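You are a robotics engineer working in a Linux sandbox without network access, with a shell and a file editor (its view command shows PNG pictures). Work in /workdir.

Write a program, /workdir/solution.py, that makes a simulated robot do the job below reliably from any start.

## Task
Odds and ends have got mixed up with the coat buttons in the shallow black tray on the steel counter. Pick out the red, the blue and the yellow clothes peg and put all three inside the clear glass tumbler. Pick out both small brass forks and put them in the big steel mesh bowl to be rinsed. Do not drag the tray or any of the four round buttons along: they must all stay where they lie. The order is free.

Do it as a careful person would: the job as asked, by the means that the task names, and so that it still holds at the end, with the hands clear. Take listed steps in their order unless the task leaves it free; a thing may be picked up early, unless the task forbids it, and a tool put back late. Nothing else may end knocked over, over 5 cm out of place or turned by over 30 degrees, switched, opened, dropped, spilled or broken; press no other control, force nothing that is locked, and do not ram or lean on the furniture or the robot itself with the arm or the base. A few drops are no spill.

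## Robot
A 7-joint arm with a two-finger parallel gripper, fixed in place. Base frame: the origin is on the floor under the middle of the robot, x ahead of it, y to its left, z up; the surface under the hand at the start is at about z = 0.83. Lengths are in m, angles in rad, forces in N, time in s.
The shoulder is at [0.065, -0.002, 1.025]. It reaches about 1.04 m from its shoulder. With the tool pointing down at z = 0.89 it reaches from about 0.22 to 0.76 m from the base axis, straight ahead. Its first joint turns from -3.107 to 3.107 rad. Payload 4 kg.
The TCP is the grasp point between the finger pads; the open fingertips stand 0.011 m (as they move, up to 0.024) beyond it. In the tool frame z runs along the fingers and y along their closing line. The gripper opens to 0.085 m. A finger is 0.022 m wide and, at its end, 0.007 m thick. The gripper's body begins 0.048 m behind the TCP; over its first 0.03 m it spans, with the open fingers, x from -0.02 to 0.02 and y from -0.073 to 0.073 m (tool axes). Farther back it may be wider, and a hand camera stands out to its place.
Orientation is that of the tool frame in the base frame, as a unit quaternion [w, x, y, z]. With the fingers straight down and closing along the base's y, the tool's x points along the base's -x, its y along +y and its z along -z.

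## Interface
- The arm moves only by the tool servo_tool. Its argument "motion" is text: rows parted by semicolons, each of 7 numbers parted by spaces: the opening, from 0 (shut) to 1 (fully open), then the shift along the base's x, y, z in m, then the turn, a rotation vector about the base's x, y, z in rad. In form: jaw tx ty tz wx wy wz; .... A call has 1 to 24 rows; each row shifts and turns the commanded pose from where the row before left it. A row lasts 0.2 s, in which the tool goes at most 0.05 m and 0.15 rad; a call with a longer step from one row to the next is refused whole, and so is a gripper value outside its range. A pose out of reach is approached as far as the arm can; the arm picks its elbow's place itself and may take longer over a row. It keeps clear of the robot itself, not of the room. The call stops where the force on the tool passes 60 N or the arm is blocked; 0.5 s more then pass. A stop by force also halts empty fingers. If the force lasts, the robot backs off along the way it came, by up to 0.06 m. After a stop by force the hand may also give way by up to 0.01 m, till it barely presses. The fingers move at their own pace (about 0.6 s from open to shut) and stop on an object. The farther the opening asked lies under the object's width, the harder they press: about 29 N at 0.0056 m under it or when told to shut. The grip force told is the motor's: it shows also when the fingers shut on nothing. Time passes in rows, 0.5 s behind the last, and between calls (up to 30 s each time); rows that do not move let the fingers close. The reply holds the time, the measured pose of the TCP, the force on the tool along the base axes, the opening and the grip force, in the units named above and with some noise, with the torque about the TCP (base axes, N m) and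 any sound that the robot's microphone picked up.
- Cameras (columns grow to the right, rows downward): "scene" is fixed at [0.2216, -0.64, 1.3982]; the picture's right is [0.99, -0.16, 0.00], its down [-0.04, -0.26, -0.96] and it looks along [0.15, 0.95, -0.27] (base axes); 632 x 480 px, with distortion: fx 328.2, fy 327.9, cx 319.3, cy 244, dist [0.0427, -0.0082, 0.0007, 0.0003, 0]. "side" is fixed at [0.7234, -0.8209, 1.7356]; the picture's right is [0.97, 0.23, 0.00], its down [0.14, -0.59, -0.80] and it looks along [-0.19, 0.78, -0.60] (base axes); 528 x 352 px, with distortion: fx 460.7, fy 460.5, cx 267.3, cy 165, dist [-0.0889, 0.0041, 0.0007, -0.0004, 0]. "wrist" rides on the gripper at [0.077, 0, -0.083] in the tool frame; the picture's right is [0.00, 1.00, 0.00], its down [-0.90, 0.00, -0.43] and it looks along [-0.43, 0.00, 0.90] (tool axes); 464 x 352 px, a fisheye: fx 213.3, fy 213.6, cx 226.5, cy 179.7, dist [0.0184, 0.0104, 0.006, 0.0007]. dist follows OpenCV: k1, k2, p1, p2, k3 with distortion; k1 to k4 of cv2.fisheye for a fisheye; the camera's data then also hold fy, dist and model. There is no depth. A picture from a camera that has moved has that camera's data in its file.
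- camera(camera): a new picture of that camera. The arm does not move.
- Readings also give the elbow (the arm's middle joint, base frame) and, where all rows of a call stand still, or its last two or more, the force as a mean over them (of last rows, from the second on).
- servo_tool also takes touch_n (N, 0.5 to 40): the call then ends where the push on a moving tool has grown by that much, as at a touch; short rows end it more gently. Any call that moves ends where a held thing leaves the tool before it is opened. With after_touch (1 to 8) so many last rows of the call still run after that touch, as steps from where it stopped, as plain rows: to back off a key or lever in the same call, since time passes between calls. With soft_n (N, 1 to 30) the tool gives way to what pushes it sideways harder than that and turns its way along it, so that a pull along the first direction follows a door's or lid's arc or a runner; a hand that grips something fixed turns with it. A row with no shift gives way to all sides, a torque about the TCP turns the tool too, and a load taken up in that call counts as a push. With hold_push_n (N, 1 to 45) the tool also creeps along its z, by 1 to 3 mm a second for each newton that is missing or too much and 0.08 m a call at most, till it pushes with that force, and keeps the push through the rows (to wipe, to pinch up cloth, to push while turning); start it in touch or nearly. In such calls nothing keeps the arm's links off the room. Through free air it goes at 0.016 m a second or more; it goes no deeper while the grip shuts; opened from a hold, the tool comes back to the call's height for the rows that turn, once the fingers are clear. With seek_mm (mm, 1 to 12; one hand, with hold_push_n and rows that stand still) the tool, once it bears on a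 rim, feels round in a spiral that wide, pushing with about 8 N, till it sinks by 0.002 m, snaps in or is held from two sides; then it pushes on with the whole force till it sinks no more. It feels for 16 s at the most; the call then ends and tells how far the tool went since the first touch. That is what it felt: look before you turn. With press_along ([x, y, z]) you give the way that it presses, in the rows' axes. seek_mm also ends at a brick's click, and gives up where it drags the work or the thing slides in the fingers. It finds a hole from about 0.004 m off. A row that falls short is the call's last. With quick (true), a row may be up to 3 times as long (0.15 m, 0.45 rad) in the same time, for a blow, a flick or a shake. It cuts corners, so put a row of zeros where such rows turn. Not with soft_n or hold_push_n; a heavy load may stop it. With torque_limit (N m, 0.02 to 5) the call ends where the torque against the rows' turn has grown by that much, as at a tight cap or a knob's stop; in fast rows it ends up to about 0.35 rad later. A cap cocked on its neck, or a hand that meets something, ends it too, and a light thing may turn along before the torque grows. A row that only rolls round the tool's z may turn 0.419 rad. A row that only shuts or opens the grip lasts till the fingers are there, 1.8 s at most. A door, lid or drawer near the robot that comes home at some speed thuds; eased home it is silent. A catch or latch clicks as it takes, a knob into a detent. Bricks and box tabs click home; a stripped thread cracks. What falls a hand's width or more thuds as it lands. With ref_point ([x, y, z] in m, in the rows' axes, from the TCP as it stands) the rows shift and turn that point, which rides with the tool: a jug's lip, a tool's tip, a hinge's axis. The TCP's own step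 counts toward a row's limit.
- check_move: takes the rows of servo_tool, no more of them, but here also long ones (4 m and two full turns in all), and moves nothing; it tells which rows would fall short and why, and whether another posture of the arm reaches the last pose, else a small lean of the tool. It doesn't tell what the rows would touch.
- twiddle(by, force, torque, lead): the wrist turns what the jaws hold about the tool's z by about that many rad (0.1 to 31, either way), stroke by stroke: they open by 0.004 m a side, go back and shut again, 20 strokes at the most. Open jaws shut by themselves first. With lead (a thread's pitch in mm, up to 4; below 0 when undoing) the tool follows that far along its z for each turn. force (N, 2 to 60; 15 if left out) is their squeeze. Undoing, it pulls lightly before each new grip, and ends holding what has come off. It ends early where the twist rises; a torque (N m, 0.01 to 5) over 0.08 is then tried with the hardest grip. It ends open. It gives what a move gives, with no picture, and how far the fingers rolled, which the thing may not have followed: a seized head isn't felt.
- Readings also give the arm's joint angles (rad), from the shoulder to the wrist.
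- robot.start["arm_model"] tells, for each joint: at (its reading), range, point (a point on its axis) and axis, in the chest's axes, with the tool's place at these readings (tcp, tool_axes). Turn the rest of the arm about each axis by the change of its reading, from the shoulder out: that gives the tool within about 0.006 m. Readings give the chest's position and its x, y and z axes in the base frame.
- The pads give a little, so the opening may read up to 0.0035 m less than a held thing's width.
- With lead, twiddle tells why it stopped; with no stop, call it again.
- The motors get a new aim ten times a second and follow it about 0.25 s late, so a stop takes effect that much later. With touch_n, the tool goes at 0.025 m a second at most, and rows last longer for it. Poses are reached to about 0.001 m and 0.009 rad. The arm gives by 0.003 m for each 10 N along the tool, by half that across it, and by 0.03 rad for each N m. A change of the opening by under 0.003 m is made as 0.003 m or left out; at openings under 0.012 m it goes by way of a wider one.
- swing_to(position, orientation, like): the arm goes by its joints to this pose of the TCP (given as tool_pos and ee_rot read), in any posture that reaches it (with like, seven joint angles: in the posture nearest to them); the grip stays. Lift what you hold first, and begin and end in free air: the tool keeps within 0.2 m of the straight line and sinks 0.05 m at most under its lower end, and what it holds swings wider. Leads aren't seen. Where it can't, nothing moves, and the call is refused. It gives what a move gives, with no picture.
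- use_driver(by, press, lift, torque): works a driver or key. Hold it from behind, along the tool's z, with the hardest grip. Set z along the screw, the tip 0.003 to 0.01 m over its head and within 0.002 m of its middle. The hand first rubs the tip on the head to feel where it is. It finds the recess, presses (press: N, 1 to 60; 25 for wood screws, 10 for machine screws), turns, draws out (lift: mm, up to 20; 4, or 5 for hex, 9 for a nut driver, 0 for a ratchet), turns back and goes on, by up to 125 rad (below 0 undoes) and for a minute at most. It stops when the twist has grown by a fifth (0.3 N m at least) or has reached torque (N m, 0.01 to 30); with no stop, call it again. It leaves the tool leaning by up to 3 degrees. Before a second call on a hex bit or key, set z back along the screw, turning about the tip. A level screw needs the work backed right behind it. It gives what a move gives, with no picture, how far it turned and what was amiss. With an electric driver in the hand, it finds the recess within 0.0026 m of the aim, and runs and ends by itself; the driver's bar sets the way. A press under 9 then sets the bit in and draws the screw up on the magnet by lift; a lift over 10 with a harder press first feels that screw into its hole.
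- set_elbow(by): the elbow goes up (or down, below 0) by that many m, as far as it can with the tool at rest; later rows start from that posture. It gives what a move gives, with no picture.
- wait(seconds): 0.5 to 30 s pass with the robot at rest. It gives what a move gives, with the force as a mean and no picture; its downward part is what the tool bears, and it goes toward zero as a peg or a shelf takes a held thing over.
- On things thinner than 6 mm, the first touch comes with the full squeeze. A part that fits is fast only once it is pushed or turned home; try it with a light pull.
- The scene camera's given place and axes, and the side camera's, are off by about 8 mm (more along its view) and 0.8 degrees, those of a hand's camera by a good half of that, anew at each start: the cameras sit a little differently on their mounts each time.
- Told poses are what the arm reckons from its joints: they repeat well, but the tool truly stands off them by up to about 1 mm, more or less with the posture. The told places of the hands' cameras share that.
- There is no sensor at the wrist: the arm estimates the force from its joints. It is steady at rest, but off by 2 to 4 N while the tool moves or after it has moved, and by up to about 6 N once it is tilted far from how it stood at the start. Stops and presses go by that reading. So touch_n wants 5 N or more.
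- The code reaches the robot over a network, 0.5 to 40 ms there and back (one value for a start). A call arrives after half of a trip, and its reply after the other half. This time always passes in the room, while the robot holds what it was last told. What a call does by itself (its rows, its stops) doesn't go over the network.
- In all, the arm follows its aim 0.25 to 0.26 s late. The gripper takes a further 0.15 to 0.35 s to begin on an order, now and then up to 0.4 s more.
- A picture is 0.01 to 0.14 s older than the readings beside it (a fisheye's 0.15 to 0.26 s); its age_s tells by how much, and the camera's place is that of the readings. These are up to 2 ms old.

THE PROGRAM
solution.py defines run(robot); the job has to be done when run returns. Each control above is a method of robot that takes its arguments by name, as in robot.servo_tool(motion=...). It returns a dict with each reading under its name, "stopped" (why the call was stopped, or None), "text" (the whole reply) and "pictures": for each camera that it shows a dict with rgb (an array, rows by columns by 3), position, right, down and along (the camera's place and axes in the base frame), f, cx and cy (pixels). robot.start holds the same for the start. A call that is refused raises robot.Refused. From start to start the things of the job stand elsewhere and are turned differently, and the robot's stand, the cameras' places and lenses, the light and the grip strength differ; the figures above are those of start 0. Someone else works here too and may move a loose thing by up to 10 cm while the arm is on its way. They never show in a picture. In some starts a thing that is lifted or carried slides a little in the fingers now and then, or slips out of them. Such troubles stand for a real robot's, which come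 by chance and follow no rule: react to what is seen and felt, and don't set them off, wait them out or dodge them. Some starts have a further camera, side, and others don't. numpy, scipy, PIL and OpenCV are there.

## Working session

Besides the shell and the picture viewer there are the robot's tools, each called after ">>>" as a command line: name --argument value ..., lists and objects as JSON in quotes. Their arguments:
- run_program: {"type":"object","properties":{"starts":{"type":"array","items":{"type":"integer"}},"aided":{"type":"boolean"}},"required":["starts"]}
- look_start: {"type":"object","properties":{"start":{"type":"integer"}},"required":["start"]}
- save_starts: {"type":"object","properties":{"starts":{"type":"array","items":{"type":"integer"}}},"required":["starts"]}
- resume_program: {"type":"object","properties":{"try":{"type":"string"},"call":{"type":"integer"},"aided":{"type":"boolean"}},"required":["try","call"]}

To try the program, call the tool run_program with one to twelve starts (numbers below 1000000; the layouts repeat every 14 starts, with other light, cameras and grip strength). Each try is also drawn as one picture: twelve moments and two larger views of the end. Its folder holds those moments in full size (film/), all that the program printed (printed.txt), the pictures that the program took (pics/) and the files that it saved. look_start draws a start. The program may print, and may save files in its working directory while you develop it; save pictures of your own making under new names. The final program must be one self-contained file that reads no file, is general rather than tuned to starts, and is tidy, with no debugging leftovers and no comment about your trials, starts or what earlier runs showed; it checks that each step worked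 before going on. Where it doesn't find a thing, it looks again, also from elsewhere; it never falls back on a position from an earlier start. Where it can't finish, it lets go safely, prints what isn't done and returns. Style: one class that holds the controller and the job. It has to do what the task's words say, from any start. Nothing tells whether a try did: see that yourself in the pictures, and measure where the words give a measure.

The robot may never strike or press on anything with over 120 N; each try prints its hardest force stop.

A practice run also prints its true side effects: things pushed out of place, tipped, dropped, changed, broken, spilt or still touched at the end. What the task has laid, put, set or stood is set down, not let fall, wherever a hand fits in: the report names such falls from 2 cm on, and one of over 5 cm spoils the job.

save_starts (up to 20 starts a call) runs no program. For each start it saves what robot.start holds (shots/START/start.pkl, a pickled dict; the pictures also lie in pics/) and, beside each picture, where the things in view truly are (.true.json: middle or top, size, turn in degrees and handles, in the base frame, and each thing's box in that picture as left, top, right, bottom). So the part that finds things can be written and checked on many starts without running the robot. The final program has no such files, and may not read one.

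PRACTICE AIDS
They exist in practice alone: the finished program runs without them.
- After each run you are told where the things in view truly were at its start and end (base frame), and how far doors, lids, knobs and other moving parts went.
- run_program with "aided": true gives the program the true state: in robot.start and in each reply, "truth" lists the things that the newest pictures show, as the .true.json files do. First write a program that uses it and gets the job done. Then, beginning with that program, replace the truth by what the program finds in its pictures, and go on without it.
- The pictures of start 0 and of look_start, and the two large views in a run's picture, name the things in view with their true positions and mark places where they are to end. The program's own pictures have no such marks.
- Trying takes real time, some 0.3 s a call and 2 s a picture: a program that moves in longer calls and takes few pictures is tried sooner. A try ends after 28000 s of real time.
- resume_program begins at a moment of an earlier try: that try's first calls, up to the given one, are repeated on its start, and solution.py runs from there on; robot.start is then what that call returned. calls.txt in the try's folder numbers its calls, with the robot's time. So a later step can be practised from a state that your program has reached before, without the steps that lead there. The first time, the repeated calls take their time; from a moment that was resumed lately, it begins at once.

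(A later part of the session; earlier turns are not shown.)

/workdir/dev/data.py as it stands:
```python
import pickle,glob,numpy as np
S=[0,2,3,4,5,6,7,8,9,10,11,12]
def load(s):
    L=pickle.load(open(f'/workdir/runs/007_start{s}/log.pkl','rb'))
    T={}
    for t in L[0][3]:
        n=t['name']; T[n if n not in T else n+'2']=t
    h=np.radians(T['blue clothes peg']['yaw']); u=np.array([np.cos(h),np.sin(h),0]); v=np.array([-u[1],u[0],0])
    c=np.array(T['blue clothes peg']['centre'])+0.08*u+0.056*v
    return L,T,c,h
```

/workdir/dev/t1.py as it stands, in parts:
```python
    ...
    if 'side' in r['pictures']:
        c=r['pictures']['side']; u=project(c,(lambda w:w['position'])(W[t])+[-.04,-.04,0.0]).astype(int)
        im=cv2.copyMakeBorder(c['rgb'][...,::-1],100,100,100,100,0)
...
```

```bash
cd /workdir/dev; cat > p1_vision.py <<'EOF'
"""Sort the clothes pegs into the glass tumbler and the brass forks into the mesh bowl.

The tray is found in the fixed cameras' pictures; everything else is measured with the
hand camera, whose mount is calibrated on the coat buttons. A peg is longer than the
tumbler is wide, so it is taken by its nose with the hand tilted and let in upright.
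"""
from collections import namedtuple

import cv2
import numpy as np
from scipy.optimize import least_squares
from scipy.spatial.transform import Rotation

UP = np.array([0.0, 0.0, 1.0])

# Sizes of the things, in m. Heights count from the counter.
COUNTER_Z = 0.83
TRAY_HALF = np.array([0.16, 0.12])
TRAY_FLOOR, TRAY_RIM = 0.004, 0.025
BOWL_RADIUS, BOWL_FOOT_RADIUS, BOWL_FLOOR, BOWL_RIM = 0.15, 0.085, 0.005, 0.126
GLASS_RADIUS, GLASS_FOOT_RADIUS, GLASS_RIM = 0.030, 0.025, 0.11
PEG_LENGTH, PEG_NOSE, PEG_TAILS, PEG_THICK = 0.072, 0.006, 0.026, 0.011
FORK_LENGTH, FORK_WIDTH, FORK_THICK = 0.12, 0.01, 0.004
BUTTON_RADIUS, BUTTON_THICK = 0.015, 0.006

# Colours: lowest and highest hue in degrees, least saturation, least chroma.
COLOURS = {
    "red": (-16, 12, 0.36, 0.10),
    "blue": (200, 228, 0.33, 0.11),
    "yellow": (45, 64, 0.42, 0.12),
    "brass": (28, 46, 0.22, 0.08),
    "green": (105, 160, 0.22, 0.07),
}
PEGS = ("blue", "yellow", "red")

# The hand, in tool axes.
FINGER_TIP = 0.024
PAD_HALF = 0.011
FULL_OPENING = 0.085
CAMERA_PLACE = np.array([0.077, 0.0, -0.083])

# A pose of the tool. Heading is the way its camera side faces; a positive tilt
# points the fingers that way.
Pose = namedtuple("Pose", "place heading tilt")
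# A small thing lying about. For a peg the heading runs from the nose to the tails.
Thing = namedtuple("Thing", "kind place heading length width")


class Setback(Exception):
    """A step did not work; the job looks afresh and tries again."""


# ---------------------------------------------------------------- geometry

def wrap(angle):
    return (angle + np.pi) % (2 * np.pi) - np.pi


def ahead(heading):
    return np.array([np.cos(heading), np.sin(heading), 0.0])


def left_of(heading):
    return ahead(heading + np.pi / 2)


def at_height(place, z):
    return np.array([place[0], place[1], z])


def gap(a, b):
    """Horizontal distance between places."""
    return np.linalg.norm(np.asarray(a)[..., :2] - np.asarray(b)[..., :2], axis=-1)


def tool_axes(heading, tilt):
    x = np.cos(tilt) * ahead(heading) + np.sin(tilt) * UP
    z = np.sin(tilt) * ahead(heading) - np.cos(tilt) * UP
    return np.column_stack([x, -left_of(heading), z])


def spin(vector):
    return cv2.Rodrigues(np.asarray(vector, float))[0]


def spin_vector(matrix):
    return Rotation.from_matrix(matrix).as_rotvec()


def square_grid(centre, half, step):
    """Points of a level grid, as rows by columns by 3; columns run along x."""
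    ticks = np.arange(-round(half / step), round(half / step) + 1) * step
    x, y = np.meshgrid(ticks, ticks)
    return np.stack([x, y, np.zeros_like(x)], -1) + centre


def finger_reach(opening):
    """How far the fingertips stand beyond the TCP; they swing back as they open."""
    link = 0.057
    return FINGER_TIP - link + np.sqrt(link ** 2 - (opening / 2 - 0.005) ** 2)


def hand_blocks(opening):
    """The hand as blocks in tool axes, each given by its eight corners."""
    def block(x, front_y, front_z, back_y, back_z):
        return np.array([[(a, b, z) for a in x for b in y]
                         for y, z in ((front_y, front_z), (back_y, back_z))])

    half, tip = opening / 2, finger_reach(opening)
    pad, backing = (half, half + 0.0075), (half, half + 0.0135)
    finger = [block((-PAD_HALF, PAD_HALF), pad, tip, pad, tip - 0.039),
              block((-0.008, 0.008), backing, tip - 0.008, backing, tip - 0.044),
              block((-0.02, 0.02), (half, half + 0.033), tip - 0.041, (0.005, 0.073), -0.07)]
    body = [block((-0.02, 0.02), (-0.073, 0.073), -0.07, (-0.04, 0.04), -0.108),
            block((-0.055, -0.02), (-0.02, 0.02), -0.087, (-0.02, 0.02), -0.124),
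            block((0.04, 0.1), (-0.016, 0.016), -0.086, (-0.016, 0.016), -0.125),
            block((0.03, 0.083), (-0.048, 0.048), -0.146, (-0.048, 0.048), -0.173),
            block((-0.037, 0.037), (-0.037, 0.037), -0.108, (-0.037, 0.037), -0.27)]
    return finger + [b * [1, -1, 1] for b in finger] + body


def hand_points(opening):
    """Points that fill the hand's blocks, in tool axes."""
    def fill(a, b, count):
        return np.concatenate([a + (b - a) * k for k in np.linspace(0, 1, count)])

    points = []
    for block in hand_blocks(opening):
        edges = fill(block[:1], block[1:], 8)
        points.append(fill(fill(edges[:, 0], edges[:, 1], 3), fill(edges[:, 2], edges[:, 3], 3), 4))
    return np.concatenate(points)


# ---------------------------------------------------------------- pictures

def develop(picture):
    """A picture with its colour cast taken out, and what is needed to measure in it."""
    rgb = picture["rgb"].astype(np.float32) / 255
    pixels = rgb[(rgb.max(-1) < 0.92) & (rgb.min(-1) > 0.2)]
    gain = np.ones(3, np.float32)
    for spread in (0.3, 0.2, 0.12):
        greys = pixels[np.ptp(pixels * gain, axis=1) < spread * pixels.max(1)]
        if len(greys) > 500:
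            gain = 1 / np.median(greys / greys.mean(1, keepdims=True), axis=0)
    view = dict(picture, rgb=rgb * gain, seen=np.ones(rgb.shape[:2], np.uint8),
                position=np.array(picture["position"], float),
                axes=np.column_stack([picture["right"], picture["down"], picture["along"]]))
    if view.get("model") == "fisheye":
        rows, columns = np.indices(rgb.shape[:2])
        view["seen"][np.hypot(columns - view["cx"], rows - view["cy"]) > 1.07 * view["f"]] = 0
    return view


def remounted(view, mount):
    """The view with its camera shifted and turned by mount, in the camera's own axes."""
    return dict(view, position=view["position"] + view["axes"] @ mount[:3],
                axes=view["axes"] @ spin(mount[3:]))


def project(view, points):
    """Pixels of points in the base frame; those behind the camera land far outside."""
    x, y, z = np.moveaxis((points - view["position"]) @ view["axes"], -1, 0)
    k = view.get("dist", np.zeros(5))
    if view.get("model") == "fisheye":
        radius = np.hypot(x, y) + 1e-9
        angle = np.minimum(np.arctan2(radius, z), 1.7)
        scale = angle * np.polyval([k[3], k[2], k[1], k[0], 1], angle ** 2) / radius
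        u, v = x * scale, y * scale
    else:
        depth = np.maximum(z, 0.5 * np.hypot(x, y) + 1e-6)
        x, y = x / depth, y / depth
        r2 = x * x + y * y
        scale = np.polyval([k[4], k[1], k[0], 1], r2)
        u = x * scale + 2 * k[2] * x * y + k[3] * (r2 + 2 * x * x)
        v = y * scale + 2 * k[3] * x * y + k[2] * (r2 + 2 * y * y)
    return np.stack([view["f"] * u + view["cx"], view.get("fy", view["f"]) * v + view["cy"]], -1)


def sample(image, pixels):
    """Image values at pixels, which come as rows by columns by 2."""
    return cv2.remap(image, pixels.astype(np.float32), None, cv2.INTER_LINEAR)


def rectify(view, points):
    """Colours at a grid of points, and which of the points the view shows."""
    pixels = project(view, points)
    return sample(view["rgb"], pixels), sample(view["seen"], pixels) > 0


def coloured(rgb, colour, strictness=1.0):
    """Mask of the pixels that have one of COLOURS."""
    low, high, saturation, chroma = COLOURS[colour]
    h, s, v = np.moveaxis(cv2.cvtColor(rgb, cv2.COLOR_RGB2HSV), -1, 0)
    return ((h - low) % 360 < high - low) & (s > saturation * strictness) & (s * v > chroma * strictness)


def disc(radius):
    return cv2.getStructuringElement(cv2.MORPH_ELLIPSE, (2 * radius + 1,) * 2)


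def blobs(mask, join, least):
    """Masks of the patches in mask with at least so many pixels, bridging small gaps."""
    count, labels = cv2.connectedComponents(cv2.dilate(mask.astype(np.uint8), disc(join)))
    sizes = np.bincount(labels[mask], minlength=count)
    return [mask & (labels == label) for label in range(1, count) if sizes[label] >= least]


def peaks(score, apart, count):
    """Indices of the highest local maxima of a score map, best first."""
    tops = np.argwhere(score >= cv2.dilate(score, disc(apart)))
    return [tuple(top) for top in tops[np.argsort(-score[tuple(tops.T)])[:count]]]


def climb(score, start, step, least):
    """Pattern search for the maximum of score, which takes an array of candidates."""
    best, step = np.array(start, float), np.array(step, float)
    moves = np.stack(np.meshgrid(*[np.arange(-2, 3)] * len(best)), -1).reshape(-1, len(best))
    while True:
        candidates = best + moves * step
        values = score(candidates)
        best = candidates[np.argmax(values)]
        if step[0] <= least:
            return best, values.max()
        step = step / 2


# ---------------------------------------------------------------- the tray and what lies about

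def tray_candidates(views, counter):
    """Dark rectangles of the tray's size with its colours inside: (place, heading), best first."""
    step = 0.005
    points = square_grid(np.array([0.1, 0.0, counter + TRAY_FLOOR]), 0.95, step)
    window = square_grid(np.zeros(3), 0.24, step)
    headings = np.radians(np.arange(0, 180, 6))
    total = np.zeros((len(headings),) + points.shape[:2], np.float32)
    for view in views:
        rgb, seen = rectify(view, points)
        dark = (seen & (rgb.max(-1) < 0.36)).astype(np.float32)
        light = seen.astype(np.float32) - dark
        on_dark = cv2.blur(dark, (15, 15)) > 0.45
        colours = sum(cv2.dilate((coloured(rgb, colour, 0.8) & seen & on_dark).astype(np.uint8), disc(22))
                      for colour in COLOURS)
        for score, heading in zip(total, headings):
            outside = (np.abs(window @ tool_axes(heading, 0)[:, :2]) - TRAY_HALF).max(-1)
            inner, ring = outside < 0, (outside > 0.015) & (outside < 0.045)
            fill, border = (cv2.filter2D(image, -1, (mask / mask.sum()).astype(np.float32))
                            for image, mask in ((dark, inner), (light, ring)))
            score += (fill * border * (colours + 1) / (len(COLOURS) + 1)) ** 2
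    best = total.max(0)
    return [(points[top], headings[total[:, top[0], top[1]].argmax()])
            for top in peaks(best, 20, 3) if best[top] > 0.03]


def fit_tray(view, place, heading, counter):
    """The tray's rim fitted to a view from above: place, heading and the share that fits."""
    along = np.linspace(-0.85, 0.85, 24)[:, None]
    sides = [(normal * TRAY_HALF + along * normal[::-1] * TRAY_HALF, np.tile(normal, (len(along), 1)))
             for normal in np.array([(1, 0), (0, 1), (-1, 0), (0, -1)])]
    rim, normals = (np.concatenate(part) @ [1, 1j] for part in zip(*sides))
    brightness = np.log(cv2.GaussianBlur(view["rgb"].max(-1), (0, 0), 1.0) + 0.03)

    def contrast(candidates, reach):
        values = []
        for offset in (reach, -reach):
            flat = (candidates[:, :2] @ [1, 1j])[:, None] + (rim + offset * normals) * np.exp(1j * candidates[:, 2:])
            points = np.stack([flat.real, flat.imag, np.full(flat.shape, counter + TRAY_RIM)], -1)
            values.append(sample(brightness, project(view, points)))
        return np.tanh(values[0] - values[1]).mean(1)

    best = [place[0], place[1], heading]
    for reach, step in ((0.025, 0.016), (0.008, 0.004), (0.003, 0.002)):
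        best, quality = climb(lambda candidates: contrast(candidates, reach), best, [step, step, 5 * step], step / 4)
    return at_height(best, counter), best[2], quality


def find_buttons(view, centre, counter):
    """Middles of the round light things that lie free on the dark tray."""
    step = 0.001
    points = square_grid(at_height(centre, counter + TRAY_FLOOR + BUTTON_THICK / 2), 0.2, step)
    rgb, seen = rectify(view, points)
    value = cv2.GaussianBlur(rgb.max(-1), (0, 0), 1.0)
    raised = cv2.morphologyEx(value, cv2.MORPH_TOPHAT, disc(22))
    solid = cv2.morphologyEx(cv2.morphologyEx(raised, cv2.MORPH_CLOSE, disc(3)), cv2.MORPH_OPEN, disc(10))
    found = []
    for core in blobs(solid > 0.08, 0, 300):
        middle = points[core].mean(0)
        for _ in range(3):
            distance = gap(points, middle)
            near, around = distance < BUTTON_RADIUS + 0.005, np.abs(distance - BUTTON_RADIUS - 0.006) < 0.001
            ground, top = np.median(value[around]), np.median(value[distance < 0.012])
            weight = np.clip((value[near] - ground) / max(top - ground, 0.01) * 4 - 1, 0, 1)
            weight[distance[near] < 0.01] = 1
            middle = weight @ points[near] / weight.sum()
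        radius = step * np.sqrt(weight.sum() / np.pi)
        if (top > ground + 0.08 and abs(radius - BUTTON_RADIUS - 0.001) < 0.0025 and seen[near].all()
                and np.percentile(value[around], 97) < (top + ground) / 2):
            found.append(middle)
    return found


def calibrate(views, centre, counter):
    """Mount error of the hand camera and height of the counter, from views of the buttons."""
    marks, sightings = [], []
    for view in views:
        for button in find_buttons(view, centre, counter):
            if not any(gap(button, mark) < 0.025 for mark in marks):
                marks.append(button)
            sightings.append((view, int(np.argmin(gap(marks, button))), project(view, button)))
    if len(sightings) < 2 * len(marks) + 2:
        return None

    def misfit(x):
        z = counter + x[6] + TRAY_FLOOR + BUTTON_THICK / 2
        places = x[7:].reshape(-1, 2)
        errors = [project(remounted(view, x[:6]), at_height(places[index], z)) - pixel
                  for view, index, pixel in sightings]
        return np.concatenate([np.ravel(errors) / 0.5, x[:7] / ([0.005] * 3 + [0.008] * 3 + [0.01])])

    start = np.concatenate([np.zeros(7), np.array(marks)[:, :2].ravel()])
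    fit = least_squares(misfit, start, loss="soft_l1", f_scale=1.5, x_scale=0.01)
    return fit.x[:6], counter + fit.x[6]


def outline_of(kind, points):
    """A thing's middle, heading, length and width from the points that it covers."""
    middle = points.mean(0)
    axis = np.linalg.eigh(np.cov((points - middle)[:, :2].T))[1][:, 1]
    heading = np.arctan2(axis[1], axis[0])
    along, across = (points - middle) @ ahead(heading), (points - middle) @ left_of(heading)
    first, last = np.percentile(along, [0.3, 99.7])
    ends = across[along < 0.7 * first + 0.3 * last], across[along > 0.3 * first + 0.7 * last]
    place = middle + ahead(heading) * (first + last) / 2
    if ends[0].std() > ends[1].std():
        heading = wrap(heading + np.pi)
    return Thing(kind, place, heading, last - first, np.ptp(np.percentile(across, [1, 99])))


def strips(points, width, least):
    """Splits points into straight strips, for thin things that touch or cross."""
    found = []
    while len(points) >= least:
        best = np.zeros(len(points), bool)
        for heading in np.radians(np.arange(0, 180, 2)):
            across = points @ left_of(heading)
            ordered = np.sort(across)
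            start = ordered[np.argmax(np.searchsorted(ordered, ordered + width) - np.arange(len(ordered)))]
            inside = (across >= start) & (across <= start + width)
            if inside.sum() > best.sum():
                best = inside
        if best.sum() < least:
            break
        found.append(points[best])
        points = points[~best]
    return found


def find_things(view, kind, centre, half, floor):
    """Pegs of one colour, or forks, that lie on a level floor within half of centre."""
    step = 0.001
    thickness = FORK_THICK if kind == "brass" else PEG_THICK
    points = square_grid(at_height(centre, floor + thickness / 2), half, step)
    rgb, seen = rectify(view, points)
    found = []
    for blob in blobs(coloured(rgb, kind) & seen, 2, 300):
        if blob.sum() > 3500:
            continue
        if kind == "brass":
            whole = outline_of(kind, points[blob])
            parts = [points[blob]] if whole.width < 0.018 else strips(points[blob], 0.012, 450)
            things = [outline_of(kind, part) for part in parts]
            found += [thing for thing in things if 0.095 < thing.length < 0.14]
        else:
            thing = outline_of(kind, points[blob])
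            if 0.055 < thing.length < 0.095 and 0.008 < thing.width < 0.045:
                found.append(thing)
    return found


# ---------------------------------------------------------------- the tumbler and the bowl

def edge_field(view):
    """Per pixel the doubled direction of the local edge, of length 1 where it stands out of the grain."""
    grey = cv2.GaussianBlur(np.sqrt(view["rgb"].mean(-1) + 0.02), (0, 0), 0.8)
    dx, dy = cv2.Scharr(grey, -1, 1, 0), cv2.Scharr(grey, -1, 0, 1)
    xx, xy, yy = (cv2.GaussianBlur(product, (0, 0), 1.0) for product in (dx * dx, dx * dy, dy * dy))
    seen = cv2.erode(view["seen"], disc(3))
    grain = np.percentile((xx + yy)[seen > 0], 30)
    return np.dstack([xx - yy, 2 * xy]) * (seen / (xx + yy + 4 * grain))[..., None].astype(np.float32)


def line_support(view, field, points, tangents):
    """For each row of points, how well edges in the picture run along the tangents there."""
    pixels = project(view, points)
    run = (project(view, points + 1e-4 * tangents) - pixels) @ [1, 1j]
    expected = -(run / (np.abs(run) + 1e-12)) ** 2
    edge = sample(field, pixels) @ [1, 1j]
    agreement = (edge * expected.conj()).real / (np.abs(edge) + 1e-6)
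    return (np.abs(edge) * (np.maximum(agreement, 0) ** 4 - 0.19)).mean(1) / 0.81


def ring_support(view, field, centres, radius, z, count):
    angles = np.linspace(0, 2 * np.pi, count, endpoint=False)
    spokes = np.array([ahead(angle) for angle in angles])
    return line_support(view, field, np.c_[centres[:, :2], np.full(len(centres), z)][:, None] + radius * spokes,
                        np.cross(UP, spokes))


def glass_support(view, field, centres, counter):
    """How well the outline of a tumbler standing at each of the centres shows in the view."""
    rim = ring_support(view, field, centres, GLASS_RADIUS, counter + GLASS_RIM, 40)
    foot = ring_support(view, field, centres, GLASS_FOOT_RADIUS, counter + 0.003, 24)
    feet = np.c_[centres[:, :2], np.full(len(centres), counter)]
    towards = (view["position"] - feet)[:, :2] @ [1, 1j]
    flare = (GLASS_RADIUS - GLASS_FOOT_RADIUS) / GLASS_RIM
    graze = (GLASS_FOOT_RADIUS + flare * (view["position"][2] - counter)) / (np.abs(towards) + 1e-6)
    heights = np.linspace(0.01, GLASS_RIM - 0.01, 10)[:, None]
    sides = 0
    for sign in (1, -1):
        angle = np.angle(towards) + sign * np.arccos(np.minimum(graze, 1))
        spoke = np.c_[np.cos(angle), np.sin(angle), np.zeros(len(angle))][:, None]
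        wall = UP + flare * spoke
        sides = sides + line_support(view, field, feet[:, None] + GLASS_FOOT_RADIUS * spoke + heights * wall, wall) / 2
    share = 0.3 * np.clip(2 * (1 - graze), 0, 1)
    return (1 - share) * (0.7 * rim + 0.3 * foot) + share * sides


def bowl_support(view, field, centres, counter):
    return ring_support(view, field, centres, BOWL_RADIUS - 0.003, counter + BOWL_RIM - 0.003, 90)


def find_round(views, support, centre, half, counter, count=1):
    """Places within half of centre where support is highest over the views: (place, score)."""
    fields = [edge_field(view) for view in views]

    def score(centres):
        return np.concatenate([
            np.mean([support(view, field, part, counter) for view, field in zip(views, fields)], axis=0)
            for part in np.array_split(centres, len(centres) // 5000 + 1)])

    step = 0.002 if half < 0.08 else 0.004
    points = square_grid(at_height(centre, counter), half, step)
    scores = score(points.reshape(-1, 3)).reshape(points.shape[:2]).astype(np.float32)
    fits = [climb(score, points[top][:2], [step / 2] * 2, 0.0005) for top in peaks(scores, 5, count + 3)]
    return [(at_height(place, counter), value) for place, value in sorted(fits, key=lambda fit: -fit[1])[:count]]
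EOF
cat > t6.py <<'EOF'
from p1_vision import *
from data import *
import time,pickle
np.set_printoptions(precision=1,suppress=True,linewidth=200)
def mask_hand(v,p,R,w):
    for b in hand_blocks(w)[:7]:
        px=project(v,b.reshape(-1,3)@R.T+p)
        cv2.fillConvexPoly(v['seen'],cv2.convexHull(px.astype(np.int32)),0)
cal={}
if __name__=='__main__':
  for s in S:
    L,T,c,h=load(s)
    V={}
    for t,p,po,_ in L:
        if 'wrist' in p:
            V[t]=develop(p['wrist']); mask_hand(V[t],*po,0.085)
    t0=time.time()
    views=[V[k] for k in ('over','c1','c2','c3')]
    m,z=calibrate(views,c,0.83)
    V={k:remounted(v,m) for k,v in V.items()}
    cal[s]=V
    B=np.array([t['centre'] for n,t in T.items() if 'button' in n])
    e=[[ (b-B[np.argmin(gap(B,b))])[:2] for b in find_buttons(V[k],c,z)] for k in ('over','c1','c2','c3')]
    pl,hh,q=fit_tray(V['over'],c+[0.02,-0.02,0],h+0.1,z)
    print(s,m*1000,'z %.1f'%((z-.83)*1000),[len(a) for a in e],np.mean(np.concatenate(e),0)*1000,np.std(np.concatenate(e),0)*1000,'tray',(pl-c)[:2]*1000,'%.1f %.2f'%(np.degrees(hh-h),q),'%.1fs'%(time.time()-t0))
  pickle.dump(cal,open('cal.pkl','wb'))
EOF
python3 t6.py
```

```text
0 [-2.2  5.4 -4.5 -5.9  5.9  2.1] z 2.9 [4, 4, 4, 4] [0.1 0.1] [1.2 0.5] tray [-1.   1.5] -0.7 0.58 1.9s
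2 [ 2.4 -1.  -3.8  8.8  1.4 -2.6] z 3.3 [5, 5, 4, 4] [13.2 -3. ] [40.3  3.3] tray [0. 5.] 0.1 0.44 2.0s
3 [ 8.1  0.1 -6.   5.9 -0.1 -0.2] z 2.3 [4, 4, 4, 4] [-1.2  0.5] [1.4 0.6] tray [4. 6.] 0.1 0.42 2.0s
4 [-0.8 -0.9 -5.7 -1.7  6.5  1.5] z 0.5 [4, 4, 4, 4] [-0.6 -1.7] [0.4 0.3] tray [-2.5  1.5] 0.0 0.47 1.9s
5 [-5.1  2.1  4.1 -3.7 -0.1  2.6] z 1.9 [4, 4, 4, 4] [0.3 1.4] [0.8 0.9] tray [21.  23.5] 0.0 0.31 1.9s
6 [ 2.4  4.3  0.3  1.6 -1.5 -0.8] z 1.9 [4, 4, 4, 4] [-0.6  0.7] [0.5 0.4] tray [0. 1.] 0.3 0.58 2.0s
7 [ 1.4  2.5 -6.3  1.9  9.3 -1.3] z 1.8 [4, 4, 4, 4] [-0.2  0.5] [0.8 0.5] tray [-0.5  3. ] -0.9 0.51 2.0s
8 [ 1.2 -3.   9.5  2.2  2.9  0. ] z 0.6 [4, 4, 4, 4] [0.3 1.2] [0.8 0.4] tray [1. 2.] 0.0 0.64 2.1s
9 [ 2.6  0.6 -0.7  5.4  7.2 -0.9] z 1.5 [4, 4, 4, 4] [-0.3 -0.7] [0.4 0.3] tray [1.5 1. ] 0.1 0.48 2.0s
10 [-3.5 -1.7 -6.  -5.3 -0.2  1.6] z 2.1 [4, 4, 4, 4] [-0.1 -1.2] [0.8 0.8] tray [-0.5 -0.5] 0.1 0.61 2.0s
11 [-2.9  2.3 -4.7 -1.7  4.1  3.5] z 1.3 [4, 4, 4, 4] [0.1 0.7] [0.9 0.4] tray [-1.  2.] -0.3 0.62 1.8s
12 [-2.1  4.3  0.9 -4.3  3.2 -3.2] z 2.2 [4, 4, 4, 4] [-1.  -1.2] [0.4 0.5] tray [-1.5  3.5] -0.6 0.48 1.9s
```

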